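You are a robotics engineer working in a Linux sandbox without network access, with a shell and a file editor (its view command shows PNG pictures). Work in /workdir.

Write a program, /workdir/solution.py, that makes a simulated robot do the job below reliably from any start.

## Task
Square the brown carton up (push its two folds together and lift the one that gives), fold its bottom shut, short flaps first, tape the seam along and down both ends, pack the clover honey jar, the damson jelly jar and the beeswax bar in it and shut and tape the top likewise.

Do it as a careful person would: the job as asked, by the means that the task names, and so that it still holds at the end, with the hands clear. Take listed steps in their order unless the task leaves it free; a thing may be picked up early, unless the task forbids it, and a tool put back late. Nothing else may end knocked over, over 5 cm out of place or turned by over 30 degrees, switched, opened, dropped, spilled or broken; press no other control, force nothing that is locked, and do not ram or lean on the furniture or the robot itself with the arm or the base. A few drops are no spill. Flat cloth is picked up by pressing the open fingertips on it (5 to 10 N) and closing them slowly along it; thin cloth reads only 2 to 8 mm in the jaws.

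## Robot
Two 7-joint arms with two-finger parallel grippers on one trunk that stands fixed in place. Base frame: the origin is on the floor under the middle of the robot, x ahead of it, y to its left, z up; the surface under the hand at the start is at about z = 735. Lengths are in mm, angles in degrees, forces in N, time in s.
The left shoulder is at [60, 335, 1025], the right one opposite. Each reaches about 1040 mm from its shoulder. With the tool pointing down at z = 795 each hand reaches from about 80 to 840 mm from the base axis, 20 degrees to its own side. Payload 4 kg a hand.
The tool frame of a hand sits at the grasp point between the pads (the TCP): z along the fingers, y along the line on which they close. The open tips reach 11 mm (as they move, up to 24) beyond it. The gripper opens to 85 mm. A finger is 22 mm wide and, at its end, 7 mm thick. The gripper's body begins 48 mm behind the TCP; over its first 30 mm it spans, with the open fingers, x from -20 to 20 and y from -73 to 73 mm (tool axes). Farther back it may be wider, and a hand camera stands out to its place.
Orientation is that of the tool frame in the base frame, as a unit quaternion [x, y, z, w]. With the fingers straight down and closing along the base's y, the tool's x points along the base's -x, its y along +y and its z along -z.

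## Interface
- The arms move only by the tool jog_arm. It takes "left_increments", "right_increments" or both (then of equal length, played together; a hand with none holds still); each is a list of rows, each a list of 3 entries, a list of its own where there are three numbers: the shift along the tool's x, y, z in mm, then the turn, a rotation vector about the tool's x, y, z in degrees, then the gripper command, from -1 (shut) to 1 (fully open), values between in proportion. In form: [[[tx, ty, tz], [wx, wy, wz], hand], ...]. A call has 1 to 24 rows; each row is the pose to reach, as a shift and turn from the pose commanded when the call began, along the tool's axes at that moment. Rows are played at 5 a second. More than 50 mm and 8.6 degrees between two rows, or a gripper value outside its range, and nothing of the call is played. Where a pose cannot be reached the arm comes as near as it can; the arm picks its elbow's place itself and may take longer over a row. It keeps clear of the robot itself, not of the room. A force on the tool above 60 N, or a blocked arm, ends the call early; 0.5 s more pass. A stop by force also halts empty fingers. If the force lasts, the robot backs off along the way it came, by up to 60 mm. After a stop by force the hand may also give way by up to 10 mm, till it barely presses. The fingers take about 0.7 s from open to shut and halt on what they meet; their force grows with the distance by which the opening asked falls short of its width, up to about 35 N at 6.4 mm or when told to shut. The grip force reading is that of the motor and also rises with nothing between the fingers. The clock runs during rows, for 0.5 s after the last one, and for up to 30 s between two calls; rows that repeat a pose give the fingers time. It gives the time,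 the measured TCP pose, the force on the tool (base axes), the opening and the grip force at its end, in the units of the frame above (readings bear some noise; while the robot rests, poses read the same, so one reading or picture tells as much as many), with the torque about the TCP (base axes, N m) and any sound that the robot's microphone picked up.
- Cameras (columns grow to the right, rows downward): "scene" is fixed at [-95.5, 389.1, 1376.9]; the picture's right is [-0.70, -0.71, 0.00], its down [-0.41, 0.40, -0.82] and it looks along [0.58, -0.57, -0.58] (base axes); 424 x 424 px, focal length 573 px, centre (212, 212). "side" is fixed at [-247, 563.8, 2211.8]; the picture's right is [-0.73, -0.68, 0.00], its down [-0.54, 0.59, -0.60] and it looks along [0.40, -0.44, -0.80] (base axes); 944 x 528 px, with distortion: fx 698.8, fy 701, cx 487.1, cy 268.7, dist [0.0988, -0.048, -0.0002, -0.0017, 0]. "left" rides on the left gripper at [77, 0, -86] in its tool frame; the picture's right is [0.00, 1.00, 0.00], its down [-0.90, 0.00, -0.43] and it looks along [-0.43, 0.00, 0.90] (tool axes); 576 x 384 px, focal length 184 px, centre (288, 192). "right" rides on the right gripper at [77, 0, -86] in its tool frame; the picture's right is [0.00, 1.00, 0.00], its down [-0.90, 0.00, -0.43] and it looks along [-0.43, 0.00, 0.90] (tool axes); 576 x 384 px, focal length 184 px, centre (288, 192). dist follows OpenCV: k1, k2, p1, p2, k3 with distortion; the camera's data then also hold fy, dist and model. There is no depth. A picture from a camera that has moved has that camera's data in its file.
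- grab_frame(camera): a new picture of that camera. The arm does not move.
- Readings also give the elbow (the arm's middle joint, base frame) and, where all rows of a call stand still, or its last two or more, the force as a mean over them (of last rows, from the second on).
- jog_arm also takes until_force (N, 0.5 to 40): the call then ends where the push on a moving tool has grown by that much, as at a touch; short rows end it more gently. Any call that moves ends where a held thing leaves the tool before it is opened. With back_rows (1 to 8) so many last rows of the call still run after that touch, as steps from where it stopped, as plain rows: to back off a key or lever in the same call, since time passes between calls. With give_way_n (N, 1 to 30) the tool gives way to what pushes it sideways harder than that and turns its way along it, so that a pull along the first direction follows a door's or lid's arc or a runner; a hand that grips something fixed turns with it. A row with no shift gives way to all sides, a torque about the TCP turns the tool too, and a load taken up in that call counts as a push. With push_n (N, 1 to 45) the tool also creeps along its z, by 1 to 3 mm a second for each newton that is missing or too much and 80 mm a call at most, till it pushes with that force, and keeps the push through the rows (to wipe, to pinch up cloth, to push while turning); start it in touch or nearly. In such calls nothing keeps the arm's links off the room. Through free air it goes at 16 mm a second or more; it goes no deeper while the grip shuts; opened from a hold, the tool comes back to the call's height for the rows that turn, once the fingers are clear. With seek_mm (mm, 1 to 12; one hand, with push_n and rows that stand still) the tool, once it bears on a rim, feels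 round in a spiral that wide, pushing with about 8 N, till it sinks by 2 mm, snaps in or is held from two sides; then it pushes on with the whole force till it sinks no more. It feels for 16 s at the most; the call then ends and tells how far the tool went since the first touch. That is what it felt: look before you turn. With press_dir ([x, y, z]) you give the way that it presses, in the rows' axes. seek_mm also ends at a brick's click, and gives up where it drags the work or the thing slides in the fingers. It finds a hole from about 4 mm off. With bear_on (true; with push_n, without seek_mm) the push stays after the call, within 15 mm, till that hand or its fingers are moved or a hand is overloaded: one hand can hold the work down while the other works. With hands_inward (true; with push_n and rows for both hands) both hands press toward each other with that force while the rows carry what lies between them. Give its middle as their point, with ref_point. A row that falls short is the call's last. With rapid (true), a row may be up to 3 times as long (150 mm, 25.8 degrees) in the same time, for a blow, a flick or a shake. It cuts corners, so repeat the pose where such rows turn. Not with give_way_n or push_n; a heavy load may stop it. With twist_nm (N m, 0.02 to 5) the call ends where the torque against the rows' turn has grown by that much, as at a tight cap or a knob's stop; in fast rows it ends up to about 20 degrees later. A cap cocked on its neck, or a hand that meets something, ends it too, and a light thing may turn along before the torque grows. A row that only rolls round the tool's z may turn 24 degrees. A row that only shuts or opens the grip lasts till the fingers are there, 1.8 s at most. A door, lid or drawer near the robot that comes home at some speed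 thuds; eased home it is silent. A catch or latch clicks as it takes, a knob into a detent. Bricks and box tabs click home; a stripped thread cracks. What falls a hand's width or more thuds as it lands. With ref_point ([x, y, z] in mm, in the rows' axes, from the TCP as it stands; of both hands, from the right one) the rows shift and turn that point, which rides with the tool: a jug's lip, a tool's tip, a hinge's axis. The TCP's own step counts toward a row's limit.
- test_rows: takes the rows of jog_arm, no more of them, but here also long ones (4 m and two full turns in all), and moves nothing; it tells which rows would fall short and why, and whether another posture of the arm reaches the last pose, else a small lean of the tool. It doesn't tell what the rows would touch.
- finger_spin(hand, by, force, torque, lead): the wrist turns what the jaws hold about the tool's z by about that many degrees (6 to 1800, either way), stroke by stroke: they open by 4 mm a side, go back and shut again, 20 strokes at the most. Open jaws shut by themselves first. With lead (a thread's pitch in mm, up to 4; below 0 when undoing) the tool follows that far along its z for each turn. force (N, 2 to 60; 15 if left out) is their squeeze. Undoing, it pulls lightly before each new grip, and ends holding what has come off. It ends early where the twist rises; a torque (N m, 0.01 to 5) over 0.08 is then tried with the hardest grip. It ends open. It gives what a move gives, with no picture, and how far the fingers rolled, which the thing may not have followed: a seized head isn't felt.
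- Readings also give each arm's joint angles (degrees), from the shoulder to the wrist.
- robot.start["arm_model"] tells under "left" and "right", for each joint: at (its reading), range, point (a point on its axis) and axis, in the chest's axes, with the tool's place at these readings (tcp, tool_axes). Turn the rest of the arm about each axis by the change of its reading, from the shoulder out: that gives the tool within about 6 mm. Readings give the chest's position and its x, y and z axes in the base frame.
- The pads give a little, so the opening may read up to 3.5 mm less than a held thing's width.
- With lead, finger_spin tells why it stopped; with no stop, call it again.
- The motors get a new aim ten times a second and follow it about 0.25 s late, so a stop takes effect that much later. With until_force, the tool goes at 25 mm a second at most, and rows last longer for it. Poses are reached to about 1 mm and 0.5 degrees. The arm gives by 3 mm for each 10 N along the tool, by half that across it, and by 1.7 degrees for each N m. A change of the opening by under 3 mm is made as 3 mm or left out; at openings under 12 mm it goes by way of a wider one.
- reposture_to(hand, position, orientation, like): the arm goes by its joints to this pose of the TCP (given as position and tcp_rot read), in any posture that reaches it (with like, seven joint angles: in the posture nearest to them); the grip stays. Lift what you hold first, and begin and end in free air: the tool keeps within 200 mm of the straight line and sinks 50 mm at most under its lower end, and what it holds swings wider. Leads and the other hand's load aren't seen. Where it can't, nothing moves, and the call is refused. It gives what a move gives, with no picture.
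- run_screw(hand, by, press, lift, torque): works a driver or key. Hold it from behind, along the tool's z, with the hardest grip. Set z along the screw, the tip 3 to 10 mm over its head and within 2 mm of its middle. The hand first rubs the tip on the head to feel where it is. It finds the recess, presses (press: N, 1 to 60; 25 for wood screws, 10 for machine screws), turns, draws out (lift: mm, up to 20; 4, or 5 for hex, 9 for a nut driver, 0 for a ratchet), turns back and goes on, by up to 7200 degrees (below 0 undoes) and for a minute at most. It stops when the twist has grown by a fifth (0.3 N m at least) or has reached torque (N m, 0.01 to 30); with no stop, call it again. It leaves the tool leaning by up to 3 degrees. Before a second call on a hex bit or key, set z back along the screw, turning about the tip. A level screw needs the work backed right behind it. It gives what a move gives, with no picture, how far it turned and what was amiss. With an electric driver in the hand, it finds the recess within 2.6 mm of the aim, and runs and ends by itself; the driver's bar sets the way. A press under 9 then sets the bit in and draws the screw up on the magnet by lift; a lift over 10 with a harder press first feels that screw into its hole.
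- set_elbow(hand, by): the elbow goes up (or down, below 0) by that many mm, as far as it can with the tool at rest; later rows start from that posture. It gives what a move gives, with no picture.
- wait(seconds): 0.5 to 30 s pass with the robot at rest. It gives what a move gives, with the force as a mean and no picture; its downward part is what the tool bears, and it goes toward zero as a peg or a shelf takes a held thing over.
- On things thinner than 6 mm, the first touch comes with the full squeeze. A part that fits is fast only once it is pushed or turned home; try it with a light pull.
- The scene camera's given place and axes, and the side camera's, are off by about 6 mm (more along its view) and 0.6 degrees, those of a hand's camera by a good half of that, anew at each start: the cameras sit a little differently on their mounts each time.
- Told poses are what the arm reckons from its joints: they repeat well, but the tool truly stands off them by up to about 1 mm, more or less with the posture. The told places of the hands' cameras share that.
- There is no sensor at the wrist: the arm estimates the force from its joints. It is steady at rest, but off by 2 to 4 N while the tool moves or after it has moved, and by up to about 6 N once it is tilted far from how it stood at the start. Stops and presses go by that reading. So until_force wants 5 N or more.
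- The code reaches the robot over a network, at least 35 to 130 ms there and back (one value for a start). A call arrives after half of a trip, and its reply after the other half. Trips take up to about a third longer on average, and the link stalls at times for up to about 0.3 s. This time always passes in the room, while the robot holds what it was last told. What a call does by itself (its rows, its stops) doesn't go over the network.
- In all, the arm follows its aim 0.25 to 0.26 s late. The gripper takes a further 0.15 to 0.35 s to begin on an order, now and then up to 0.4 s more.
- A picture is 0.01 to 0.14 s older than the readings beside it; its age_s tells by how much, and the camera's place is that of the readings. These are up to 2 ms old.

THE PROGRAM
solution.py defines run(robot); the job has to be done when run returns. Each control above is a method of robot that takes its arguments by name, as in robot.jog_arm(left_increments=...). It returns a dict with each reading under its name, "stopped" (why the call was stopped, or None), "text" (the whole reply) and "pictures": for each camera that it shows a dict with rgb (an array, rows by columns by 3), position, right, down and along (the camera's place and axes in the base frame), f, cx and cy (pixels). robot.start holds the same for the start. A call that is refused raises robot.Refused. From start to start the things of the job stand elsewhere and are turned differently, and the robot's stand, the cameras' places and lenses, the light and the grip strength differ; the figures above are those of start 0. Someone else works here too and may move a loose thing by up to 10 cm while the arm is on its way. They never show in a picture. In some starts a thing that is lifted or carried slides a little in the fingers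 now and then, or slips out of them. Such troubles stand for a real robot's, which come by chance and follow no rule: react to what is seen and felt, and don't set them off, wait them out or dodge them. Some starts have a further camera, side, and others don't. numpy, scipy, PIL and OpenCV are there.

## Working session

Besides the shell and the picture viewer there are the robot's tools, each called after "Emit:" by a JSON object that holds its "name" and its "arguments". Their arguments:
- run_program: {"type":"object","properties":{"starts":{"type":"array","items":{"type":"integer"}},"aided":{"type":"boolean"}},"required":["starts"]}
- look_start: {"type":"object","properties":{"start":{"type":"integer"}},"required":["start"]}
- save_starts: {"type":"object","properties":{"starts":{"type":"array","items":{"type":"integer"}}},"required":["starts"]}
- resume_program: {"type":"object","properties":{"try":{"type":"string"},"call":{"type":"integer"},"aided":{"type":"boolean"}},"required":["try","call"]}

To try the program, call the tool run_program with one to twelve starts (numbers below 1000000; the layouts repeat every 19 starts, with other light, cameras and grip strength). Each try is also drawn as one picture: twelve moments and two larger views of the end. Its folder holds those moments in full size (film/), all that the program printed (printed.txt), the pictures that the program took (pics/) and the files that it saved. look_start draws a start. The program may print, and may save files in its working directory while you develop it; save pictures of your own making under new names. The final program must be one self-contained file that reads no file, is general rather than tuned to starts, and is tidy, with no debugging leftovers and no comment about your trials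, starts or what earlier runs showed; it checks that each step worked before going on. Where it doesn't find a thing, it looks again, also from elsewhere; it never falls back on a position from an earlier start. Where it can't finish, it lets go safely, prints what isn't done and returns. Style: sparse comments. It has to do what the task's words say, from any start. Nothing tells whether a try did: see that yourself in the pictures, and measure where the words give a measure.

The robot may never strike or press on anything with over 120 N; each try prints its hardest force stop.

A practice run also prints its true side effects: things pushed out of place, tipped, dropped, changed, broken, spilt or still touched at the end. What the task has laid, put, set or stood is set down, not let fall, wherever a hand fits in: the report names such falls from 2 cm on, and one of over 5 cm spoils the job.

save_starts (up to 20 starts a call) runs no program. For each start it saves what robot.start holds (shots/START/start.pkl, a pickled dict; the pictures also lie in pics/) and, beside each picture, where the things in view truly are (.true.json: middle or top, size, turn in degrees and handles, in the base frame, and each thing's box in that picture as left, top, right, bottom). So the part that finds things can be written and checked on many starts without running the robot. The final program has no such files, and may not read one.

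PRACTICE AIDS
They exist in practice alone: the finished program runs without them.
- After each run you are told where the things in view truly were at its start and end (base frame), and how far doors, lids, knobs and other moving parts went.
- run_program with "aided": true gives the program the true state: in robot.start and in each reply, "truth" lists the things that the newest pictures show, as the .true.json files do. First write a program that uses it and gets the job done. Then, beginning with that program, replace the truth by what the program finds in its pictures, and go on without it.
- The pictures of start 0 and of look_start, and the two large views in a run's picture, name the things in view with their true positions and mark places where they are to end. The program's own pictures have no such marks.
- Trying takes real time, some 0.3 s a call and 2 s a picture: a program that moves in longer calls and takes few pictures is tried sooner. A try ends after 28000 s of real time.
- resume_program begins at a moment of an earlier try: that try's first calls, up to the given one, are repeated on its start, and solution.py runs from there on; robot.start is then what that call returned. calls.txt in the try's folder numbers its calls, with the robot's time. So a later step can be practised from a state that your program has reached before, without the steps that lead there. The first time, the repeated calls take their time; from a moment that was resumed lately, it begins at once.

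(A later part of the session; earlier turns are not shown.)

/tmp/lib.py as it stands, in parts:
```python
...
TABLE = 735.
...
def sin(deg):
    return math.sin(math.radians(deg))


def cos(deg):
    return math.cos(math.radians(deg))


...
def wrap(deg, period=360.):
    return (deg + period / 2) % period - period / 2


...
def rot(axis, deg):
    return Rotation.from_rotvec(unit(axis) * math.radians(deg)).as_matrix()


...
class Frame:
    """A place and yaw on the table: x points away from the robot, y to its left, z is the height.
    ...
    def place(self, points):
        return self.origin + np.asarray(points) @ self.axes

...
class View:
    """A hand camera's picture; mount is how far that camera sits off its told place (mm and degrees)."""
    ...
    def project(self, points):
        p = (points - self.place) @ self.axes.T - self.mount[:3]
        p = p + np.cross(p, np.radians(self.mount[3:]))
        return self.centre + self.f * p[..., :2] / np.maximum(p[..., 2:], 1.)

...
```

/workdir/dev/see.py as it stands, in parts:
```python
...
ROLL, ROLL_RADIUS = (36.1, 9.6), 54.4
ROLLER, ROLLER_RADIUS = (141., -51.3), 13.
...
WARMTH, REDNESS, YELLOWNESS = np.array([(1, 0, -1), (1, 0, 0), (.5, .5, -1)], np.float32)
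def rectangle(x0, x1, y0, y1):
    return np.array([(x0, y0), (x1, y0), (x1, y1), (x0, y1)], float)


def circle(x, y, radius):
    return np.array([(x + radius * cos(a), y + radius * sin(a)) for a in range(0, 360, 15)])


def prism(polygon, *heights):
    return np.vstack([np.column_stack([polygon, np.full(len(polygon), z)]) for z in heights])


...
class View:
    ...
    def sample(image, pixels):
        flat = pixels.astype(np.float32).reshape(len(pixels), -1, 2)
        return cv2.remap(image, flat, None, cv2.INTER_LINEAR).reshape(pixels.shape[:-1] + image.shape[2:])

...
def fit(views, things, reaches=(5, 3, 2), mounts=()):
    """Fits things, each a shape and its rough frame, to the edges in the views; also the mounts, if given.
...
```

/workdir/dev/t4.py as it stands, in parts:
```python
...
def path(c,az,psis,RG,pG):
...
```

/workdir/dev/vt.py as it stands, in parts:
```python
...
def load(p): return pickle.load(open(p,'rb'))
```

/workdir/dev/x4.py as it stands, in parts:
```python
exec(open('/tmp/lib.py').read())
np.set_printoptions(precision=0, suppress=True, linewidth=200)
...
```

```bash
cd /workdir/dev; cat > y4.py <<'E'
import sys,pickle,glob; sys.path.insert(0,'/tmp')
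from lib import *
tiles=[]
for s in (27,38,33,35,30):
    fs=sorted(glob.glob(f'/workdir/runs/061_start{s}/d*_right.pkl')+glob.glob(f'/workdir/runs/061_start{s}/d*_drop.pkl'))
    last=max(i for i,f in enumerate(fs) if 'drop' in f)
    for f in (fs[last],fs[last+1],fs[last+4]):
        D=pickle.load(open(f,'rb')); v=View(D['pic'],D['mount'],D['gap']); t={x['name']:x for x in D['truth']}.get('red tape gun')
        if f==fs[last]: print(s,f[-14:],t); c=np.array(t['centre'])
        px=v.project(c[None])[0]
        im=cv2.getRectSubPix(np.ascontiguousarray(D['pic']['rgb'][:,:,::-1]),(170,170),tuple(map(float,px)))
        tiles.append(cv2.resize(im,(300,300),interpolation=cv2.INTER_CUBIC))
cv2.imwrite('/workdir/v/a.png',np.hstack([np.vstack(tiles[i:i+3]) for i in range(0,15,3)]))
E
python y4.py
```

```text
27 /d042_drop.pkl {'name': 'red tape gun', 'centre': [545.0, -468.0, 822.0], 'size': [307.0, 125.0, 58.0], 'yaw': 111.0, 'tilt': 90, 'foot_top_z': [666.0, 978.0], 'handles': [[562.0, -514.0, 903.0]]}
38 /d022_drop.pkl {'name': 'red tape gun', 'centre': [526.0, -425.0, 822.0], 'size': [307.0, 125.0, 58.0], 'yaw': 130.0, 'tilt': 90, 'foot_top_z': [666.0, 978.0], 'handles': [[557.0, -463.0, 903.0]]}
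33 /d019_drop.pkl {'name': 'red tape gun', 'centre': [551.0, -584.0, 784.0], 'size': [307.0, 125.0, 58.0], 'yaw': 135.0, 'tilt': 90, 'foot_top_z': [671.0, 898.0], 'handles': [[618.0, -649.0, 767.0]]}
35 /d052_drop.pkl {'name': 'red tape gun', 'centre': [571.0, -574.0, 784.0], 'size': [307.0, 125.0, 58.0], 'yaw': 103.0, 'tilt': 90, 'foot_top_z': [671.0, 898.0], 'handles': [[592.0, -665.0, 767.0]]}
30 /d019_drop.pkl {'name': 'red tape gun', 'centre': [353.0, -334.0, 787.0], 'size': [307.0, 125.0, 58.0], 'yaw': 179.0, 'tilt': 90, 'foot_top_z': [682.0, 892.0], 'handles': [[448.0, -336.0, 776.0]]}
```

View /workdir/v/a.png

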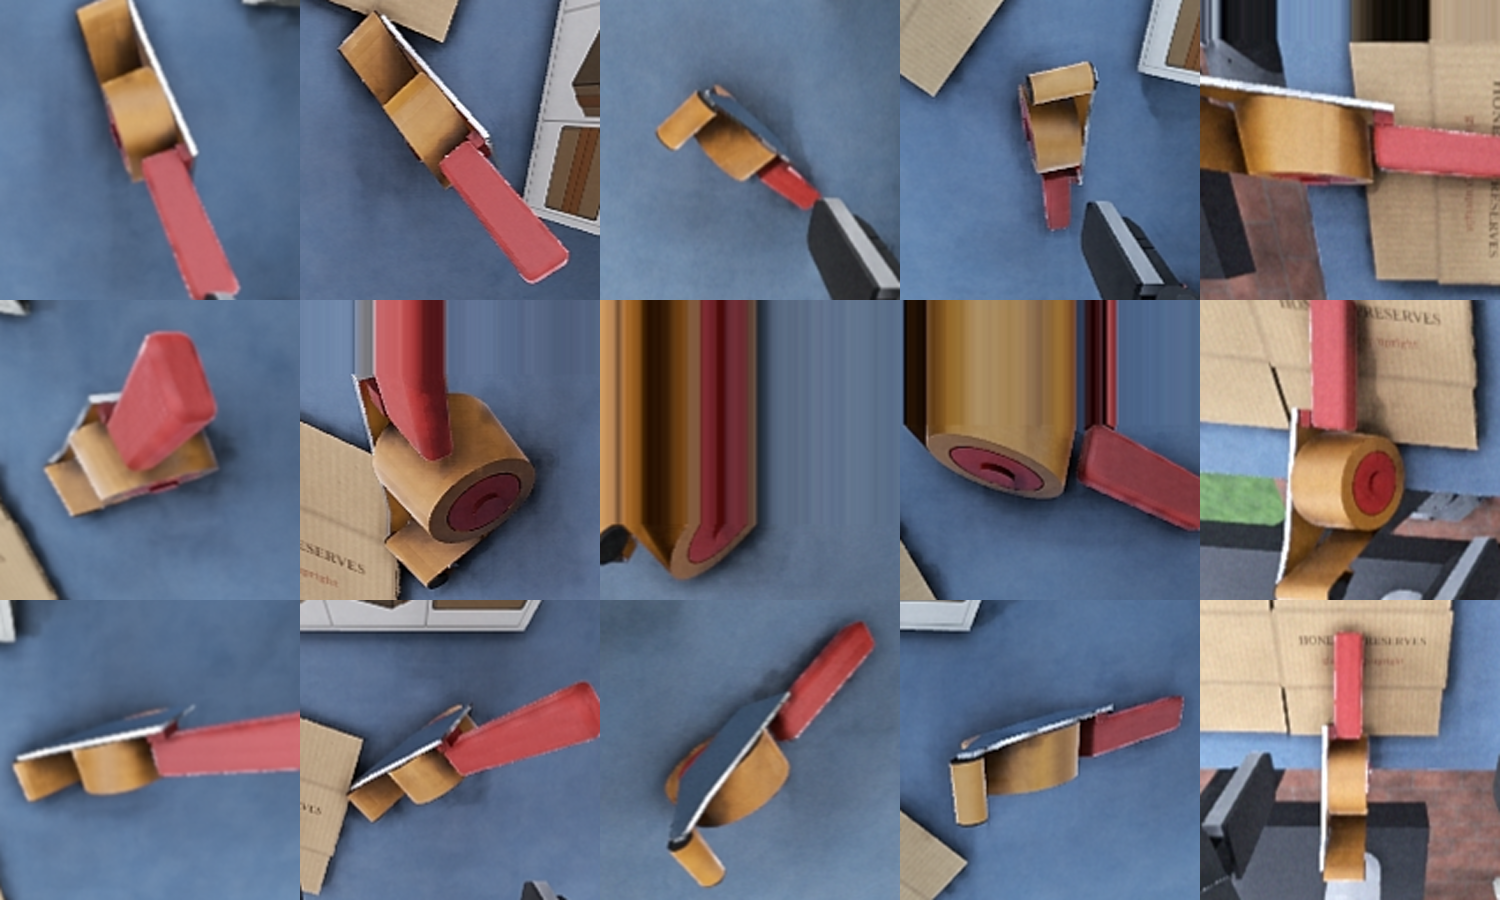

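```bash
cd /workdir/dev; cat > /tmp/edge.py <<'E'
class OnEdge(Shape):
    """The tape gun standing on its rim, nose down by a pitch, round the middle of its roll; the hub faces positive y."""

    def __init__(self, pitch):
        super().__init__(WARMTH, 360, (circle(0, 0, ROLL_RADIUS), TABLE + 2 * ROLL_RADIUS))

        def stood(points):
            return (points - (*ROLL, 0)) @ (rot(Y, pitch) @ rot(X, -90)).T + Z * (TABLE + ROLL_RADIUS)
        self.parts = [stood(prism(circle(*ROLL, ROLL_RADIUS), -24, 27)), stood(prism(HANDLE, -13.6, 14.5)),
                      stood(prism(circle(*ROLLER, ROLLER_RADIUS), -24, 27))]
        self.handle = stood(prism([(x, -17) for x in range(-145, -30, 16)], 0))
        self.tape = stood(prism([*circle(*ROLL, 42)[::4], ROLLER], 0))


def find_gun_on_edge(views, near, reach):
    """Where a red handle and a warm roll show the tape gun standing on its rim, or None."""
    offsets = np.arange(-reach, reach + 1, 10.)
    grid = np.stack(np.broadcast_arrays(near.x + offsets[:, None], near.y + offsets, 0), axis=-1).reshape(-1, 1, 3)
    masks = []
    for view in views:
        red, green, blue = cv2.split(view.rgb)
        masks.append([cv2.GaussianBlur(np.float32(mask) * view.clear, (0, 0), 2) for mask in
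                      ((red - green > 25 + 2 * np.maximum(green - blue, 0)), (red - blue > 25) & (green > blue))])

    def scores(shape, yaw):
        total = 1
        for k, points in enumerate((shape.handle, shape.tape)):
            pixels = [view.project(grid + Frame(0, 0, yaw).place(points)) for view in views]
            shown = sum(View.sample(mask[k], p) for mask, p in zip(masks, pixels))
            total = total * (shown / (.5 + sum(view.sample(view.clear, p) for view, p in zip(views, pixels)))).mean(axis=1)
        return total.max(), *grid[total.argmax(), 0, :2], yaw
    score, *place, shape = max((*scores(shape, yaw), shape) for shape in ON_EDGE for yaw in range(0, 360, 8))
    frame, = fit(views, [(shape, Frame(*place))], (6, 4, 2))
    frame.score = score; frame.shape = shape; frame.raw = place
    return frame
HANDLE = rectangle(-152.8, -23.6, -28.1, -6.5)
ON_EDGE = [OnEdge(48.5), OnEdge(-20.)]
E
cat core.py see.py plan.py hands.py > /tmp/lib.py; cat > y5.py <<'E'
import sys,pickle,glob,time; sys.path.insert(0,'/tmp')
exec(open('/tmp/lib.py').read()); exec(open('/tmp/edge.py').read().replace("max((*scores(shape, yaw), shape) for shape in ON_EDGE for yaw in range(0, 360, 8))","max(((*scores(shape, yaw), shape) for shape in ON_EDGE for yaw in range(0, 360, 8)), key=lambda o: o[0])"))
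def load(f):
    D=pickle.load(open(f,'rb')); return View(D['pic'],D['mount'],D['gap']), {x['name']:x for x in D['truth']}.get('red tape gun')
cases=[]
for s in (27,38,33,35,30):
    fs=sorted(glob.glob(f'/workdir/runs/061_start{s}/d*_right.pkl')); cases.append((s,fs[-3:]))
cases.append(('58_33',[f'/workdir/runs/058_start33/d0{n}_right.pkl' for n in (34,36,38)]))
for s in (27,30,35): cases.append((f'flat{s}',[f'/workdir/runs/061_start{s}/d00{n}_right.pkl' for n in (2,4,6)]))
for s,fs in cases:
    V=[load(f) for f in fs]; t=next((x for _,x in V if x),None); t0=time.time()
    r=find_gun_on_edge([v for v,_ in V],Frame(500,-520),280)
    up=t['centre'][2]>800; p=48.5 if up else -20
    c=Frame(*t['centre'][:2],t['yaw'])(36.1*cos(p)-9.6*sin(p),0)
    print(s,'true',c[:2].round(),t['yaw'],t['tilt'],up,'| found %.0f %.0f %.0f'%(r.x,r.y,wrap(r.yaw)),r.shape is ON_EDGE[0],'score %.2f fits %.2f seen %.2f'%(r.score,r.fits,r.seen),np.round(r.raw),'%.1fs'%(time.time()-t0))
E
python y5.py
```

```text
27 true [ 539. -452.] 111.0 90 True | found 540 -451 111 True score 0.59 fits 0.75 seen 0.85 [ 540. -450.  104.] 1.1s
38 true [ 515. -412.] 130.0 90 True | found 514 -412 130 True score 0.60 fits 0.82 seen 0.93 [ 510. -410.  136.] 1.1s
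33 true [ 525. -558.] 135.0 90 False | found 527 -557 136 False score 0.47 fits 0.84 seen 0.84 [ 520. -570.  136.] 1.0s
35 true [ 563. -538.] 103.0 90 False | found 567 -540 103 False score 0.62 fits 0.79 seen 0.87 [ 560. -540.  104.] 1.0s
30 true [ 316. -333.] 179.0 90 False | found 316 -331 178 False score 0.73 fits 0.73 seen 1.00 [ 310. -340.  184.] 1.0s
58_33 true [ 689. -521.] 163.0 90 False | found 692 -520 163 False score 0.49 fits 0.84 seen 0.59 [ 690. -540.  168.] 1.0s
flat27 true [ 605. -544.] 5.0 0 False | found 596 -525 23 False score 0.49 fits 0.45 seen 0.88 [ 590. -520.   24.] 1.0s
flat30 true [ 531. -610.] 5.0 0 False | found 519 -576 23 False score 0.53 fits 0.62 seen 0.82 [ 510. -560.   32.] 0.9s
flat35 true [ 498. -536.] 22.0 0 False | found 427 -433 124 False score 0.54 fits 0.11 seen 1.00 [ 420. -440.  128.] 0.9s
```

```bash
cd /workdir/dev; ls; wc -l core.py see.py plan.py hands.py job.py; cat res.sh mk.sh hook.py; cat /tmp/edge.py; cat y5.py
```

```text
bak048
core.py
core_old.py
crop.py
dbg.py
e1.py
e10.py
e11.py
e12.py
e13.py
e14.py
e15.py
e16.py
e17.py
e18.py
e19.py
e2.py
e2b.py
e3.py
e3b.py
e4.py
e5.py
e6.py
e7.py
e8.py
e9.py
ex.py
hands.py
hook.py
job.py
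job_old.py
kin.py
kinlib.py
lg.sh
lib0.py
mk.sh
mont.py
mounts.pkl
plan.py
r1.py
r2.py
r3.py
r4.py
r5.py
r6.py
r7.py
res.sh
s1.py
see.py
sm.sh
sub.py
t1.py
t10.py
t11.py
t12.py
t2.py
t3.py
t4.py
t5.py
t6.py
t7.py
t8.py
t9.py
tl.sh
u0.py
u1.py
u2.py
u3.py
u3b.py
u4.py
u5.py
u6.py
u7.py
u8.py
u9.py
vt.py
w1.py
w2.py
w3.py
w4.py
w5.py
w6.py
w7.py
x1.py
x10.py
x2.py
x3.py
x4.py
x5.py
x6.py
x7.py
x8.py
x9.py
y1.py
y2.py
y3.py
y4.py
y5.py
  291 core.py
  333 see.py
  169 plan.py
  303 hands.py
  433 job.py
 1529 total
#!/bin/bash
# res.sh RUN STEP STOP : build for resuming
cd /workdir/dev; ./mk.sh core.py see.py plan.py hands.py job.py dbg.py
if [ -n "$1" ]; then sed -i "s/^RESUME, STOP = .*/RESUME, STOP = ('$1*', $2), ${3:-None}/" ../solution.py; grep -h "STEP.*#$2\]" ../runs/$1*/log.txt; fi
#!/bin/bash
cd /workdir/dev; cat "$@" > /workdir/solution.py; python -m py_compile /workdir/solution.py


def drops(self):
    hands = self.hands
    self.persist('find', self.survey)
    self.persist('ready', self.ready_gun)
    f = self.locate(FLAT); w = self.bench.work
    box, top = w, ON_FLAPS + LID
    seed = int(abs(self.robot.start['left_position'][0]) * 10) % 7
    phases = [.25, .45, .6, .75, .9, 1., 1.5, 2.]
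    for k in np.roll(phases, seed):
        try:
            self.ready_gun()
            g, pose = self.take(GUN, lambda gun: gun_grip(gun, GUN_LEAN))
            roller = (g(*ROLLER, GUN_HEIGHT) - pose.p) @ pose.R; axes = pose.R.T @ g.R
            def gun(y, z, pitch):
                R = box.R @ rot(X, pitch) @ np.column_stack([-Z, -Y, -X]) @ axes.T
                return Pose(box(0, y, top + z) - R @ roller, R, 0.)
            hands.shift(RIGHT, Z * 45, step=10)
            tr = hands.tracks({RIGHT: [gun(-205, TABLE + 80 - top, 30)]}, 20, 7)[RIGHT]
            hands.play({RIGHT: tr[:int(min(k, 1) * len(tr))]})
            if k > 1:
                tr = hands.tracks({RIGHT: [gun(-160, 60, 10)]}, 25, 6)[RIGHT]
                hands.play({RIGHT: tr[:int((k - 1) * len(tr))]})
            hands.attempt({RIGHT: [Pose(gap=27.)] * 8}); self.held = None
            hands.wait(2); self.recovered()
            v = self.robot.grab_frame(camera=RIGHT); t = truth(v).get('red tape gun'); snap(hands, RIGHT, 'drop')
            print('drop', k, t and (t['centre'], t.get('yaw'), t.get('tilt')))
        except Trouble as t:
            print('stop at', k, t); break
Job.run = drops
class OnEdge(Shape):
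    """The tape gun standing on its rim, nose down by a pitch, round the middle of its roll; the hub faces positive y."""

    def __init__(self, pitch):
        super().__init__(WARMTH, 360, (circle(0, 0, ROLL_RADIUS), TABLE + 2 * ROLL_RADIUS))

        def stood(points):
            return (points - (*ROLL, 0)) @ (rot(Y, pitch) @ rot(X, -90)).T + Z * (TABLE + ROLL_RADIUS)
        self.parts = [stood(prism(circle(*ROLL, ROLL_RADIUS), -24, 27)), stood(prism(HANDLE, -13.6, 14.5)),
                      stood(prism(circle(*ROLLER, ROLLER_RADIUS), -24, 27))]
        self.handle = stood(prism([(x, -17) for x in range(-145, -30, 16)], 0))
        self.tape = stood(prism([*circle(*ROLL, 42)[::4], ROLLER], 0))


def find_gun_on_edge(views, near, reach):
    """Where a red handle and a warm roll show the tape gun standing on its rim, or None."""
    offsets = np.arange(-reach, reach + 1, 10.)
    grid = np.stack(np.broadcast_arrays(near.x + offsets[:, None], near.y + offsets, 0), axis=-1).reshape(-1, 1, 3)
    masks = []
    for view in views:
        red, green, blue = cv2.split(view.rgb)
        masks.append([cv2.GaussianBlur(np.float32(mask) * view.clear, (0, 0), 2) for mask in
                      ((red - green > 25 + 2 * np.maximum(green - blue, 0)), (red - blue > 25) & (green > blue))])

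    def scores(shape, yaw):
        total = 1
        for k, points in enumerate((shape.handle, shape.tape)):
            pixels = [view.project(grid + Frame(0, 0, yaw).place(points)) for view in views]
            shown = sum(View.sample(mask[k], p) for mask, p in zip(masks, pixels))
            total = total * (shown / (.5 + sum(view.sample(view.clear, p) for view, p in zip(views, pixels)))).mean(axis=1)
        return total.max(), *grid[total.argmax(), 0, :2], yaw
    score, *place, shape = max((*scores(shape, yaw), shape) for shape in ON_EDGE for yaw in range(0, 360, 8))
    frame, = fit(views, [(shape, Frame(*place))], (6, 4, 2))
    frame.score = score; frame.shape = shape; frame.raw = place
    return frame
HANDLE = rectangle(-152.8, -23.6, -28.1, -6.5)
ON_EDGE = [OnEdge(48.5), OnEdge(-20.)]
import sys,pickle,glob,time; sys.path.insert(0,'/tmp')
exec(open('/tmp/lib.py').read()); exec(open('/tmp/edge.py').read().replace("max((*scores(shape, yaw), shape) for shape in ON_EDGE for yaw in range(0, 360, 8))","max(((*scores(shape, yaw), shape) for shape in ON_EDGE for yaw in range(0, 360, 8)), key=lambda o: o[0])"))
def load(f):
    D=pickle.load(open(f,'rb')); return View(D['pic'],D['mount'],D['gap']), {x['name']:x for x in D['truth']}.get('red tape gun')
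cases=[]
for s in (27,38,33,35,30):
    fs=sorted(glob.glob(f'/workdir/runs/061_start{s}/d*_right.pkl')); cases.append((s,fs[-3:]))
cases.append(('58_33',[f'/workdir/runs/058_start33/d0{n}_right.pkl' for n in (34,36,38)]))
for s in (27,30,35): cases.append((f'flat{s}',[f'/workdir/runs/061_start{s}/d00{n}_right.pkl' for n in (2,4,6)]))
for s,fs in cases:
    V=[load(f) for f in fs]; t=next((x for _,x in V if x),None); t0=time.time()
    r=find_gun_on_edge([v for v,_ in V],Frame(500,-520),280)
    up=t['centre'][2]>800; p=48.5 if up else -20
    c=Frame(*t['centre'][:2],t['yaw'])(36.1*cos(p)-9.6*sin(p),0)
    print(s,'true',c[:2].round(),t['yaw'],t['tilt'],up,'| found %.0f %.0f %.0f'%(r.x,r.y,wrap(r.yaw)),r.shape is ON_EDGE[0],'score %.2f fits %.2f seen %.2f'%(r.score,r.fits,r.seen),np.round(r.raw),'%.1fs'%(time.time()-t0))
```

```bash
cd /workdir/dev; cat core.py see.py
```

```text
import math
from collections import namedtuple
from functools import partial

import cv2
import numpy as np
from scipy.optimize import least_squares
from scipy.spatial.distance import cdist
from scipy.spatial.transform import Rotation

X, Y, Z = np.eye(3)
LEFT, RIGHT = 'left', 'right'
HANDS = (LEFT, RIGHT)
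SIDE = {LEFT: 1, RIGHT: -1}
DOWN = np.diag([-1., 1., -1.])
TABLE = 735.
SAFE = TABLE + 305
LOST = 'left the tool'


class Trouble(Exception):
    """A step did not go as it should."""


def sin(deg):
    return math.sin(math.radians(deg))


def cos(deg):
    return math.cos(math.radians(deg))


def norm(v):
    return float(np.linalg.norm(v))


def unit(v):
    return np.asarray(v, float) / norm(v)


def wrap(deg, period=360.):
    return (deg + period / 2) % period - period / 2


def heading(deg):
    return np.array([cos(deg), sin(deg), 0.])


def bearing(v):
    return math.degrees(math.atan2(v[1], v[0]))


def rot(axis, deg):
    return Rotation.from_rotvec(unit(axis) * math.radians(deg)).as_matrix()


def angle_between(Ra, Rb):
    return math.degrees(Rotation.from_matrix(Ra.T @ Rb).magnitude())


def tool(turn, lean=0., toward=0.):
    """Fingers down, turned about the vertical, with the wrist leaning toward a bearing."""
    return rot(np.cross(Z, heading(toward)), lean) @ rot(Z, turn) @ DOWN


def swing_and_turn(R, side):
    """Splits an orientation into lean and turn, the turn taken within the wrist's range."""
    axis = np.cross(-Z, R[:, 2])
    swing = axis / max(norm(axis), 1e-9) * math.atan2(norm(axis), -R[2, 2])
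    x = Rotation.from_rotvec(-swing).apply(R[:, 0])
    return swing, side * (wrap(side * bearing(-x) - 120) + 120)


def tip_length(gap):
    return 24.3 - 54 * (1 - math.sqrt(1 - ((gap / 2 - 5) / 57.15) ** 2))


class Pose:
    """A hand's place, orientation and opening; None keeps what was."""

    def __init__(self, p=None, R=None, gap=None):
        self.p = None if p is None else np.array(p, float)
        self.R, self.gap = R, gap

    def after(self, last):
        return Pose(*(b if a is None else a for a, b in zip((self.p, self.R, self.gap), (last.p, last.R, last.gap))))

    def shifted(self, by):
        return Pose(self.p + by, self.R, self.gap)

    def at_height(self, z):
        return self.shifted(Z * (z - self.p[2]))


def tip_at(point, R, gap=0.):
    return Pose(point - R[:, 2] * tip_length(gap), R, gap)


def shoulder(h):
    return np.array([60., SIDE[h] * 335, 1025])


def strain(h, pose):
    """By how much a pose lies outside the arm's easy range, in mm and degrees; 0 inside it."""
    reach = pose.p - 309.5 * pose.R[:, 2] - shoulder(h)
    length, out = norm(reach), unit(reach)
    along = min((length ** 2 + 421 ** 2 - 314 ** 2) / (2 * length), 421)
    elbow = out * along + unit(Z - out * out[2]) * math.sqrt(421 ** 2 - along ** 2)
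    bend = math.degrees(math.acos(np.clip(unit(reach - elbow) @ pose.R[:, 2], -1, 1)))
    return max(0., 290 - length, length - 705, bend - 108)


class Frame:
    """A place and yaw on the table: x points away from the robot, y to its left, z is the height.

    A carton's frame also has a skew, which turns the x axis alone, and the angles of its long upper flaps.
    """

    def __init__(self, x, y, yaw=0., skew=0., *folds):
        self.x, self.y, self.yaw, self.skew = float(x), float(y), float(yaw), float(skew)
        self.folds = folds or (0., 0.)
        self.R = np.column_stack([heading(yaw), heading(yaw + 90), Z])
        self.axes = np.array([heading(yaw + skew), heading(yaw + 90), Z])
        self.origin = np.array([x, y, 0.])

    def __call__(self, x, y, z=0.):
        return self.place((x, y, z))

    def place(self, points):
        return self.origin + np.asarray(points) @ self.axes

    def local(self, points):
        return (np.asarray(points) - self.origin) @ self.R

    def tool(self, turn, lean=0., toward=0.):
        return tool(turn + self.yaw, lean, toward + self.yaw)

    def turned(self, by):
        return Frame(self.x, self.y, self.yaw + by, self.skew)

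    def distance(self, other):
        return norm(self.origin - other.origin)

    def toward(self, other, k):
        return Frame(self.x + (other.x - self.x) * k, self.y + (other.y - self.y) * k,
                     self.yaw + (other.yaw - self.yaw) * k)


class Arms:
    """Moves the hands to poses in the base frame and keeps the last readings."""

    def __init__(self, robot):
        self.robot = robot
        self.reading = robot.start
        self.sounds, self.guessed = [], set(HANDS)
        self.aim = {h: Pose(self.position(h), self.orientation(h), min(85., self.gap(h))) for h in HANDS}

    def position(self, h):
        return np.array(self.reading[h + '_position'], float)

    def orientation(self, h):
        return Rotation.from_quat(self.reading[h + '_tcp_rot']).as_matrix()

    def force(self, h):
        return np.array(self.reading[h + '_force'], float)

    def torque(self, h):
        return np.array(self.reading[h + '_torque'], float)

    def gap(self, h):
        return self.reading[h + '_finger_gap']

    def joints(self, h):
        return np.array(self.reading[h + '_joint angles'], float)

    def lag(self, h):
        """How far the hand is held off its aim."""
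        return self.position(h) - self.aim[h].p

    def settle(self, h):
        """After a stop the aim is the pose that was reached, which the readings tell only roughly."""
        self.aim[h] = Pose(self.position(h), self.orientation(h), self.aim[h].gap)
        self.guessed.add(h)

    def note(self, reply):
        self.reading = reply
        for line in reply['text'].split('\n'):
            if line.startswith('heard:'):
                self.sounds += [word.strip() for word in line[6:].split(',')]

    def wait(self, seconds):
        self.note(self.robot.wait(seconds=seconds))

    def reposture(self, h, pose, joints):
        """Goes to a pose by the joints, after which the aim is known exactly again."""
        try:
            self.note(self.robot.reposture_to(hand=h, position=pose.p.tolist(), like=list(joints),
                                              orientation=Rotation.from_matrix(pose.R).as_quat().tolist()))
        except self.robot.Refused:
            return
        if self.reading['stopped']:
            self.settle(h)
        else:
            self.aim[h] = Pose(pose.p, pose.R, self.aim[h].gap)
            self.guessed.discard(h)

    def lower_elbow(self, h, height):
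        self.note(self.robot.set_elbow(hand=h, by=min(-50., height - self.reading[h + '_elbow'][2])))

    def row(self, h, pose):
        aim = self.aim[h]
        turn = np.degrees(Rotation.from_matrix(aim.R.T @ pose.R).as_rotvec())
        return [(aim.R.T @ (pose.p - aim.p)).tolist(), turn.tolist(), pose.gap / 42.5 - 1]

    def play(self, tracks, **options):
        """Plays equally long lists of poses; returns why it ended early, or None."""
        count = len(next(iter(tracks.values())))
        size = math.ceil(count / math.ceil(count / 24))
        for i in range(0, count, size):
            part = {h: track[i:i + size] for h, track in tracks.items()}
            rows = {h + '_increments': [self.row(h, pose) for pose in part[h]] for h in part}
            try:
                self.note(self.robot.jog_arm(**rows, **options))
            except self.robot.Refused as refusal:
                return str(refusal)
            self.aim.update({h: part[h][-1] for h in part})
            if self.reading['stopped']:
                for h in HANDS:
                    self.settle(h)
                return self.reading['stopped']
            for h in part:
                off = norm(self.lag(h)) + 3 * angle_between(self.aim[h].R, self.orientation(h))
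                if h + ' hand out of reach' in self.reading['text'] and off > 8:
                    self.settle(h)
                    return f'the {h} hand is out of reach'
        return None

    def tracks(self, ways, step, turn):
        """Rows through the given poses, the hands keeping time with each other."""
        last = {h: self.aim[h] for h in ways}
        tracks = {h: [] for h in ways}
        for i in range(max(map(len, ways.values()))):
            goal = {h: way[min(i, len(way) - 1)].after(last[h]) for h, way in ways.items()}
            ends, count = {}, 1
            for h in ways:
                (s0, t0), (s1, t1) = ends[h] = [swing_and_turn(q.R, SIDE[h]) for q in (last[h], goal[h])]
                if angle_between(last[h].R, goal[h].R) < 45:
                    t1 = t0 + wrap(t1 - t0)
                    ends[h][1] = s1, t1
                sweep = math.degrees(norm(s1 - s0)) + abs(t1 - t0)
                count = max(count, math.ceil(norm(goal[h].p - last[h].p) / step), math.ceil(sweep / turn))
            for h in ways:
                (s0, t0), (s1, t1) = ends[h]
                for k in np.arange(1, count + 1) / count:
                    R = Rotation.from_rotvec(s0 + (s1 - s0) * k).as_matrix() @ tool(t0 + (t1 - t0) * k)
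                    tracks[h].append(Pose(last[h].p + (goal[h].p - last[h].p) * k, R, goal[h].gap))
            last = goal
        return tracks

    def attempt(self, ways, step=35., turn=8., **options):
        return self.play(self.tracks(ways, step, turn), **options)

    def move(self, ways, letting_go=False, **options):
        stopped = self.attempt(ways, **options)
        for _ in range(2 * letting_go):
            if stopped and LOST in stopped:
                stopped = self.attempt({h: way[-1:] for h, way in ways.items()}, **options)
        if stopped:
            raise Trouble(stopped)

    def go(self, h, *way, **options):
        self.move({h: way}, **options)

    def both(self, pose, *args, **options):
        """Both hands go through pose(hand, *a) for each a."""
        self.move({h: [pose(h, *a) for a in args] for h in HANDS}, **options)

    def shift(self, h, by, **options):
        self.go(h, self.aim[h].shifted(by), **options)

    def rise(self, height, hands=HANDS, **options):
        ways = {h: [self.aim[h].at_height(height)] for h in hands if self.aim[h].p[2] < height - 1}
        if ways:
            self.move(ways, **options)

    def touch(self, h, by, force=6.):
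        """Moves on until the hand meets something; tells whether it did."""
        return bool(self.attempt({h: [self.aim[h].shifted(by)]}, step=3., until_force=force))

    def grip(self, gaps):
        self.move({h: [Pose(gap=gap)] * 6 for h, gap in gaps.items()})


# The carton, measured from the middle of its walls.
HALF_LENGTH, HALF_WIDTH, CARD = 110., 75., 3.5
SHORT_HINGE, LONG_HINGE, SHORT_FLAP, LONG_FLAP = 47., 50.5, 76., 77.
END, FLANK, RIM = HALF_LENGTH + CARD, HALF_WIDTH + CARD, LONG_HINGE + LONG_FLAP
LID = LONG_HINGE + CARD / 2
ON_FLAPS, ON_SIDE, UPRIGHT = TABLE + 126.5, TABLE + FLANK, TABLE + 52.5
FLAT_END, SLOT = HALF_LENGTH + HALF_WIDTH, HALF_LENGTH - HALF_WIDTH

# The tape gun: x from handle to roller, y toward the roll.
ROLL, ROLL_RADIUS = (36.1, 9.6), 54.4
ROLLER, ROLLER_RADIUS = (141., -51.3), 13.
TAIL = 56.

CLOVER, DAMSON, BAR = 'clover honey jar', 'damson jelly jar', 'beeswax bar'
FLAT, CARTON, GUN = 'flat carton', 'carton', 'tape gun'
GOODS = (CLOVER, DAMSON, BAR)
WARMTH, REDNESS, YELLOWNESS = np.array([(1, 0, -1), (1, 0, 0), (.5, .5, -1)], np.float32)


def rectangle(x0, x1, y0, y1):
    return np.array([(x0, y0), (x1, y0), (x1, y1), (x0, y1)], float)


def circle(x, y, radius):
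    return np.array([(x + radius * cos(a), y + radius * sin(a)) for a in range(0, 360, 15)])


def prism(polygon, *heights):
    return np.vstack([np.column_stack([polygon, np.full(len(polygon), z)]) for z in heights])


class Shape:
    """Convex parts, each an outline with a top and perhaps a foot, and the colour in which their edges show."""
    folds, give = (0.,), .01

    def __init__(self, colour, period, *parts, skews=(0.,)):
        self.colour, self.period, self.skews = colour, period, skews
        self.outlines = [part[0] for part in parts]
        self.top = parts[0][1]
        self.parts = [prism(*part) for part in parts]
        self.radius = max(np.linalg.norm(outline, axis=1).max() for outline in self.outlines)

    def at(self, frame):
        return [frame.place(part) for part in self.parts]

    def border(self, frame, step=8.):
        """Points along the outline of the top, and the inward normals there."""
        points, inward = [], []
        for outline in self.outlines:
            corners = frame.place(prism(outline, self.top))
            for a, b in zip(corners, np.roll(corners, -1, axis=0)):
                shares = np.linspace(0, 1, 2 * math.ceil(norm(b - a) / step) + 1)[1::2]
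                points += [a + k * (b - a) for k in shares]
                inward += [unit((a[1] - b[1], b[0] - a[0]))] * len(shares)
        return np.array(points), np.array(inward)


class Folded(Shape):
    """The carton with its upper short flaps folded in, and the long ones at the frame's angles."""
    folds, give = range(36, 91, 6), 2.

    def __init__(self, height):
        super().__init__(WARMTH, 180, (rectangle(-FLANK, FLANK, -END, END), height + LID))
        self.hinge = height + LONG_HINGE
        self.parts = [np.vstack([prism(rectangle(-FLANK, FLANK, -HALF_LENGTH, HALF_LENGTH), self.hinge + 1),
                                 prism(rectangle(-HALF_WIDTH, HALF_WIDTH, -END, END), height + SHORT_HINGE, TABLE + 2)])]

    def at(self, frame):
        flaps = [[(side * (HALF_WIDTH + CARD * cos(a) - r * sin(a)), y, self.hinge + CARD * sin(a) + r * cos(a))
                  for r in (12, LONG_FLAP) for y in (-108, 108)] for side, a in zip((-1, 1), frame.folds)]
        return [frame.place(part) for part in self.parts + flaps]


class Sprung(Shape):
    """The carton lying on a long wall, sprung back to the frame's first angle."""

    def __init__(self, angle):
        (right, top), (left, _) = self.section(angle)[2:]
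        super().__init__(WARMTH, 360, (rectangle(-127, 127, right, left), TABLE + top))
        self.folds = (angle,)

    @staticmethod
    def section(angle):
        y, z = 2 * HALF_WIDTH * cos(angle), 2 * HALF_WIDTH * sin(angle) + 7
        return [(FLAT_END + 1, 4), (-SLOT, 2), (1 - SLOT - y, z), (FLAT_END - y, z)]

    def at(self, frame):
        return [frame.place([(x, y, TABLE + z) for x in (-127, 127) for y, z in self.section(frame.folds[0])])]


def carton(top, **options):
    return Shape(WARMTH, 180, (rectangle(-FLANK, FLANK, -END, END), top, TABLE + 2), **options)


SHEET = Shape(WARMTH, 180, (rectangle(-127, 127, -FLAT_END, FLAT_END), TABLE + 11))
SHAPES = {
    FLAT: Shape(WARMTH, 360, (rectangle(-127.7, 127.7, -183, SLOT), TABLE + 14, TABLE + 11),
                (rectangle(-126.1, 126.1, SLOT, 183.4), TABLE + 9, TABLE + 3),
                (rectangle(-50, 50, -184.3, 187.1), TABLE + 9, TABLE + 3)),
    GUN: Shape(WARMTH, 360, (circle(*ROLL, ROLL_RADIUS), TABLE + 56, TABLE + 5),
               (rectangle(-152.8, -23.6, -28.1, -6.5), TABLE + 43.5, TABLE + 15.4)),
    BAR: Shape(YELLOWNESS, 180, (rectangle(-42.5, 42.5, -21.2, 21.2), TABLE + 25, TABLE + 1)),
    **dict.fromkeys((CLOVER, DAMSON), Shape(REDNESS, 1, (circle(0, 0, 26.9), TABLE + 67)))}
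SPRUNG = [Sprung(angle) for angle in (12, 20, 28, 36, 44)]
TUBE = carton(ON_FLAPS + RIM - 2, skews=(0., -12., -24., -36., -48., 12.))
OPEN_BOX = carton(UPRIGHT + RIM - 2)
ON_ITS_SIDE = Shape(WARMTH, 360, (rectangle(-LONG_HINGE, LID, 3 - END, 3 + END), ON_SIDE + FLANK, TABLE + 2),
                    (rectangle(1 - RIM, -LONG_HINGE, 3 - HALF_LENGTH, 3 + HALF_LENGTH), ON_SIDE + FLANK))
BOTTOM_UP, SHUT_BOX = Folded(ON_FLAPS), Folded(UPRIGHT)


Edges = namedtuple('Edges', 'weights normals pixels seen whole')


class View:
    """A hand camera's picture; mount is how far that camera sits off its told place (mm and degrees)."""
    FINGERS = np.array([(0, 384), (60, 290), (150, 250), (198, 216), (232, 216), (226, 262), (212, 300), (236, 318)])

    def __init__(self, picture, mount, gap=85.):
        self.rgb = np.asarray(picture['rgb'], np.float32)
        self.place = np.array(picture['position'], float)
        self.axes = np.array([picture[k] for k in ('right', 'down', 'along')], float)
        self.f, self.centre = picture['f'], np.array([picture['cx'], picture['cy']]) - .5
        self.mount = mount
        self.clear = np.zeros(self.rgb.shape[:2], np.float32)
        self.clear[3:-3, 3:-3] = 1
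        half = self.FINGERS if gap > 78 else self.FINGERS[:4]
        hand = np.vstack([half, (half * (-1, 1) + (2 * self.centre[0], 0))[::-1]])
        cv2.fillPoly(self.clear, [hand.astype(np.int32)], 0)

    def project(self, points):
        p = (points - self.place) @ self.axes.T - self.mount[:3]
        p = p + np.cross(p, np.radians(self.mount[3:]))
        return self.centre + self.f * p[..., :2] / np.maximum(p[..., 2:], 1.)

    @staticmethod
    def sample(image, pixels):
        flat = pixels.astype(np.float32).reshape(len(pixels), -1, 2)
        return cv2.remap(image, flat, None, cv2.INTER_LINEAR).reshape(pixels.shape[:-1] + image.shape[2:])

    def colours(self, points):
        pixels = self.project(points)
        return self.sample(self.rgb, pixels)[self.sample(self.clear, pixels) > .99]

    def table(self):
        """Which pixels have the table's blue."""
        red, green, blue = cv2.split(cv2.GaussianBlur(self.rgb, (0, 0), .8))
        tint = (blue - red) / (blue + red + 20)
        usual = np.median(tint[(tint > .07) & (self.clear > 0)])
        return ((tint > .55 * usual) & (blue > green) & (green > red)).astype(np.float32) * self.clear

    def plain(self):
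        """Which pixels are neither hidden nor washed out."""
        return (self.rgb.min(axis=2) < 200) * self.clear

    def silhouette(self, parts):
        """Points on the outline of convex parts, as weights on their corners, with outward normals."""
        corners = self.project(np.vstack(parts)).astype(np.float32)
        first = np.cumsum([0] + [len(part) for part in parts])
        hulls = [a + cv2.convexHull(corners[a:b], returnPoints=False)[:, 0] for a, b in zip(first, first[1:])]
        weights, normals = [], []
        for hull in hulls:
            for i, j in zip(hull, np.roll(hull, -1)):
                edge = corners[j] - corners[i]
                count = min(60, round(norm(edge) / 3))
                for k in (np.arange(count) + .5) / max(count, 1):
                    pixel = (corners[i] + k * edge).tolist()
                    if all(other is hull or cv2.pointPolygonTest(corners[other], pixel, True) < -1.5 for other in hulls):
                        weights.append(np.bincount([i, j], [1 - k, k], len(corners)))
                        normals.append(unit((edge[1], -edge[0])))
        return np.reshape(weights, (-1, len(corners))), np.reshape(normals, (-1, 2))

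    def edges(self, parts, colour, reach):
        """Looks across the outline for the place where the colour ends."""
        weights, normals = self.silhouette(parts)
        pixels = self.project(weights @ np.vstack(parts))
        seen = self.sample(self.clear, pixels) > .99 if len(pixels) else np.zeros(0, bool)
        weights, normals, pixels = weights[seen], normals[seen], pixels[seen]
        if not seen.any():
            return Edges(weights, normals, pixels, 0, len(seen))
        steps = np.arange(-reach - 1, reach + 1.1, .25)
        image = cv2.GaussianBlur(self.rgb @ colour, (0, 0), .7)
        profile = self.sample(image, pixels[:, None] + steps[:, None] * normals[:, None])
        fall, steps = profile[:, :-6] - profile[:, 6:], steps[3:-3]
        best = np.argmax(fall * np.exp(-(steps / (2 * reach)) ** 2), axis=1)
        strength = fall[np.arange(len(fall)), best]
        share = np.maximum(fall - .6 * strength[:, None], 0) * (abs(steps - steps[best][:, None]) < 1.6) + 1e-9
        found = (strength > 7) & (best > 0) & (best < len(steps) - 1)
        pixels = pixels + normals * (share @ steps / share.sum(axis=1))[:, None]
        return Edges(weights[found], normals[found], pixels[found], seen.sum(), len(seen))


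def fit(views, things, reaches=(5, 3, 2), mounts=()):
    """Fits things, each a shape and its rough frame, to the edges in the views; also the mounts, if given.

    Each frame that is returned tells which share of its outline was seen, and which share of that fits.
    """
    prior = np.concatenate([(f.x, f.y, f.yaw, f.skew, *f.folds) for _, f in things] + [np.zeros(6 * len(mounts))])
    spread = np.concatenate([(30, 30, 10, 15 if len(shape.skews) > 1 else shape.give, 10, 10)
                             for shape, _ in things] + [(2, 2, 8, .25, .25, .25)] * len(mounts))
    split = 6 * len(things)
    numbers = np.concatenate([prior[:split], *mounts])

    def unpack(numbers):
        for mount, values in zip(mounts, numbers[split:].reshape(-1, 6)):
            mount[:] = values
        return [Frame(*values) for values in numbers[:split].reshape(-1, 6)]

    def misses(numbers):
        corners = [np.vstack(shape.at(frame)) for (shape, _), frame in zip(things, unpack(numbers))]
        return [np.concatenate([((view.project(edge.weights @ points) - edge.pixels) * edge.normals).sum(axis=1)
                                for view, edge in zip(views, row)]) for points, row in zip(corners, edges)]

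    def errors(numbers):
        off, soft = np.concatenate(misses(numbers)), .2 * reach
        return np.r_[np.sign(off) * np.sqrt(np.log1p((off / soft) ** 2)) * soft, (numbers - prior) / spread * .6]
    for reach in reaches:
        edges = [[view.edges(shape.at(frame), shape.colour, reach) for view in views]
                 for (shape, _), frame in zip(things, unpack(numbers))]
        numbers = least_squares(errors, numbers, x_scale=spread, max_nfev=10).x
    frames = unpack(numbers)
    for frame, off, row in zip(frames, misses(numbers), edges):
        seen = sum(edge.seen for edge in row)
        frame.seen = seen / max(1, sum(edge.whole for edge in row))
        frame.fits = (abs(off) < 1.5).sum() / max(1, seen)
    return frames


def search(views, shape, near, reach, yaws=None, count=1, cell=3.):
    """The likeliest places of a shape within reach of a frame, each with a score of up to 1."""
    margin = int(shape.radius * (1.25 if len(shape.skews) > 1 else 1) / cell) + 2
    span = int(reach / cell) + margin
    xs, ys = (middle + cell * np.arange(-span, span + 1) for middle in (near.x, near.y))
    grid = np.stack(np.broadcast_arrays(xs[:, None], ys, shape.top), axis=-1)
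    slope, votes = np.zeros((2, len(xs), len(ys)), np.float32), .3
    for view in views:
        pixels = view.project(grid)
        clear = cv2.erode(view.sample(view.clear, pixels), np.ones((5, 5))) > .99
        steep = np.array(np.gradient(cv2.GaussianBlur(view.sample(view.rgb @ shape.colour, pixels), (0, 0), 1.2)))
        slope += steep / np.maximum(np.hypot(*steep), 6) * clear
        votes = votes + clear
    slope /= np.float32(votes)
    if yaws is None:
        yaws = np.arange(-shape.period / 2, shape.period / 2, math.degrees(2 * cell / shape.radius))
    poses = [Frame(0, 0, yaw, skew) for yaw in yaws for skew in shape.skews]
    rows, columns = len(xs) - 2 * margin, len(ys) - 2 * margin
    best, which = np.full((rows, columns), -1.), np.zeros((rows, columns), int)
    for k, pose in enumerate(poses):
        points, inward = shape.border(pose, 3 * cell)
        score = sum(a * slope[0, i:i + rows, j:j + columns] + b * slope[1, i:i + rows, j:j + columns] for (i, j), (a, b)
                    in zip(np.int32(np.rint(points[:, :2] / cell)) + margin, np.float32(inward))) / len(points)
        which[score > best] = k
        best = np.maximum(best, score)
    places = []
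    for _ in range(count):
        i, j = np.unravel_index(best.argmax(), best.shape)
        places.append(Frame(xs[i + margin], ys[j + margin], poses[which[i, j]].yaw, poses[which[i, j]].skew))
        places[-1].score = best[i, j]
        cv2.circle(best, (int(j), int(i)), int(40 / cell), -1, -1)
    return places


def colour_at(views, points):
    """The mean colour that the views show at some points."""
    samples = np.vstack([view.colours(points) for view in views])
    return samples.mean(axis=0) if len(samples) > 2 else np.full(3, np.nan)


def patch(frame, xs, ys, zs):
    return frame.place(np.stack(np.meshgrid(xs, ys, zs), axis=-1).reshape(-1, 3))


def slot_to_left(views, sheet):
    """Turns the flat carton's frame so that the slot between its flaps lies at positive y."""
    across = np.r_[-115:-60:6, 65:120:6]

    def darkest(side):
        levels = [colour_at([view], patch(sheet, across, y, TABLE + 12)).sum() for view in views
                  for y in side * SLOT + np.arange(-14, 15, 2)]
        levels = np.reshape(levels, (len(views), -1))
        return sum(np.median(row) - row.min() for row in levels if not np.isnan(row).any())
    return sheet if darkest(1) >= darkest(-1) else sheet.turned(-180 * np.sign(sheet.yaw or 1))


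def tape_share(views, box, places):
    """At which share of some places (y, z) round the carton's middle the views show tape."""
    def tint(view, xs, y, z):
        red, _, blue = colour_at([view], patch(box, xs, y, z))
        return (red - blue) / (red + blue + 20)

    def shows(view, y, z):
        card = tint(view, np.r_[-54:-35:3, 36:55:3], y, z)
        return all(tint(view, side * np.arange(7, 16, 2), y, z) > card + .04 for side in (-1, 1))
    return np.mean([any(shows(view, y, z) for view in views) for y, z in places])


def looks_like(name, views, frame, top):
    """Tells things with like outlines apart by the colour of their tops."""
    middle = Frame(*frame(*ROLL)[:2]) if name == GUN else frame
    red, green, blue = colour_at(views, patch(middle, *[np.linspace(-16, 16, 17)] * 2, top))
    if name == BAR:
        return green - blue > max(10, min(1.4 * (red - green) + 6, .24 * (green + blue)))
    if name == GUN:
        return red > green + 50
    if name == DAMSON:
        return red > green + 1 and red + blue > 2 * green + 7
    return name != CLOVER or red - 1 <= green < blue + 10


def find(views, name, shape, near, reach, yaws=None):
    """Where the views show a thing within reach of a frame, or None."""
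    large = shape.radius > 100
    outline = SHEET if name == FLAT else shape
    for place in search(views, outline, near, reach, yaws, *((2, 4.) if large else (4, 3.))):
        if place.score > (.25 if large else .5):
            place = slot_to_left(views, place) if name == FLAT else place
            place = max((Frame(place.x, place.y, place.yaw, place.skew, fold, fold) for fold in shape.folds),
                        key=lambda f: sum(len(view.edges(shape.at(f), shape.colour, 4).pixels) for view in views))
            frame, = fit(views, [(shape, place)], (7, 4, 2) if large else (4, 2))
            if frame.fits > .5 and looks_like(name, views, frame, shape.top):
                return frame
    return None


def find_loose(views, name, near, reach):
    """Like find, for a thing that lies on the table; the flat carton may also have sprung half open."""
    frames = [find(views, name, SHAPES[name], near, reach)]
    if name == FLAT and not (frames[0] and frames[0].fits > .85):
        frames += [find(views, CARTON, shape, near, reach) for shape in SPRUNG]
        frames = [frame for frame in frames if frame and frame.fits > .66]
    return max(filter(None, frames), key=lambda frame: frame.fits, default=None)
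```

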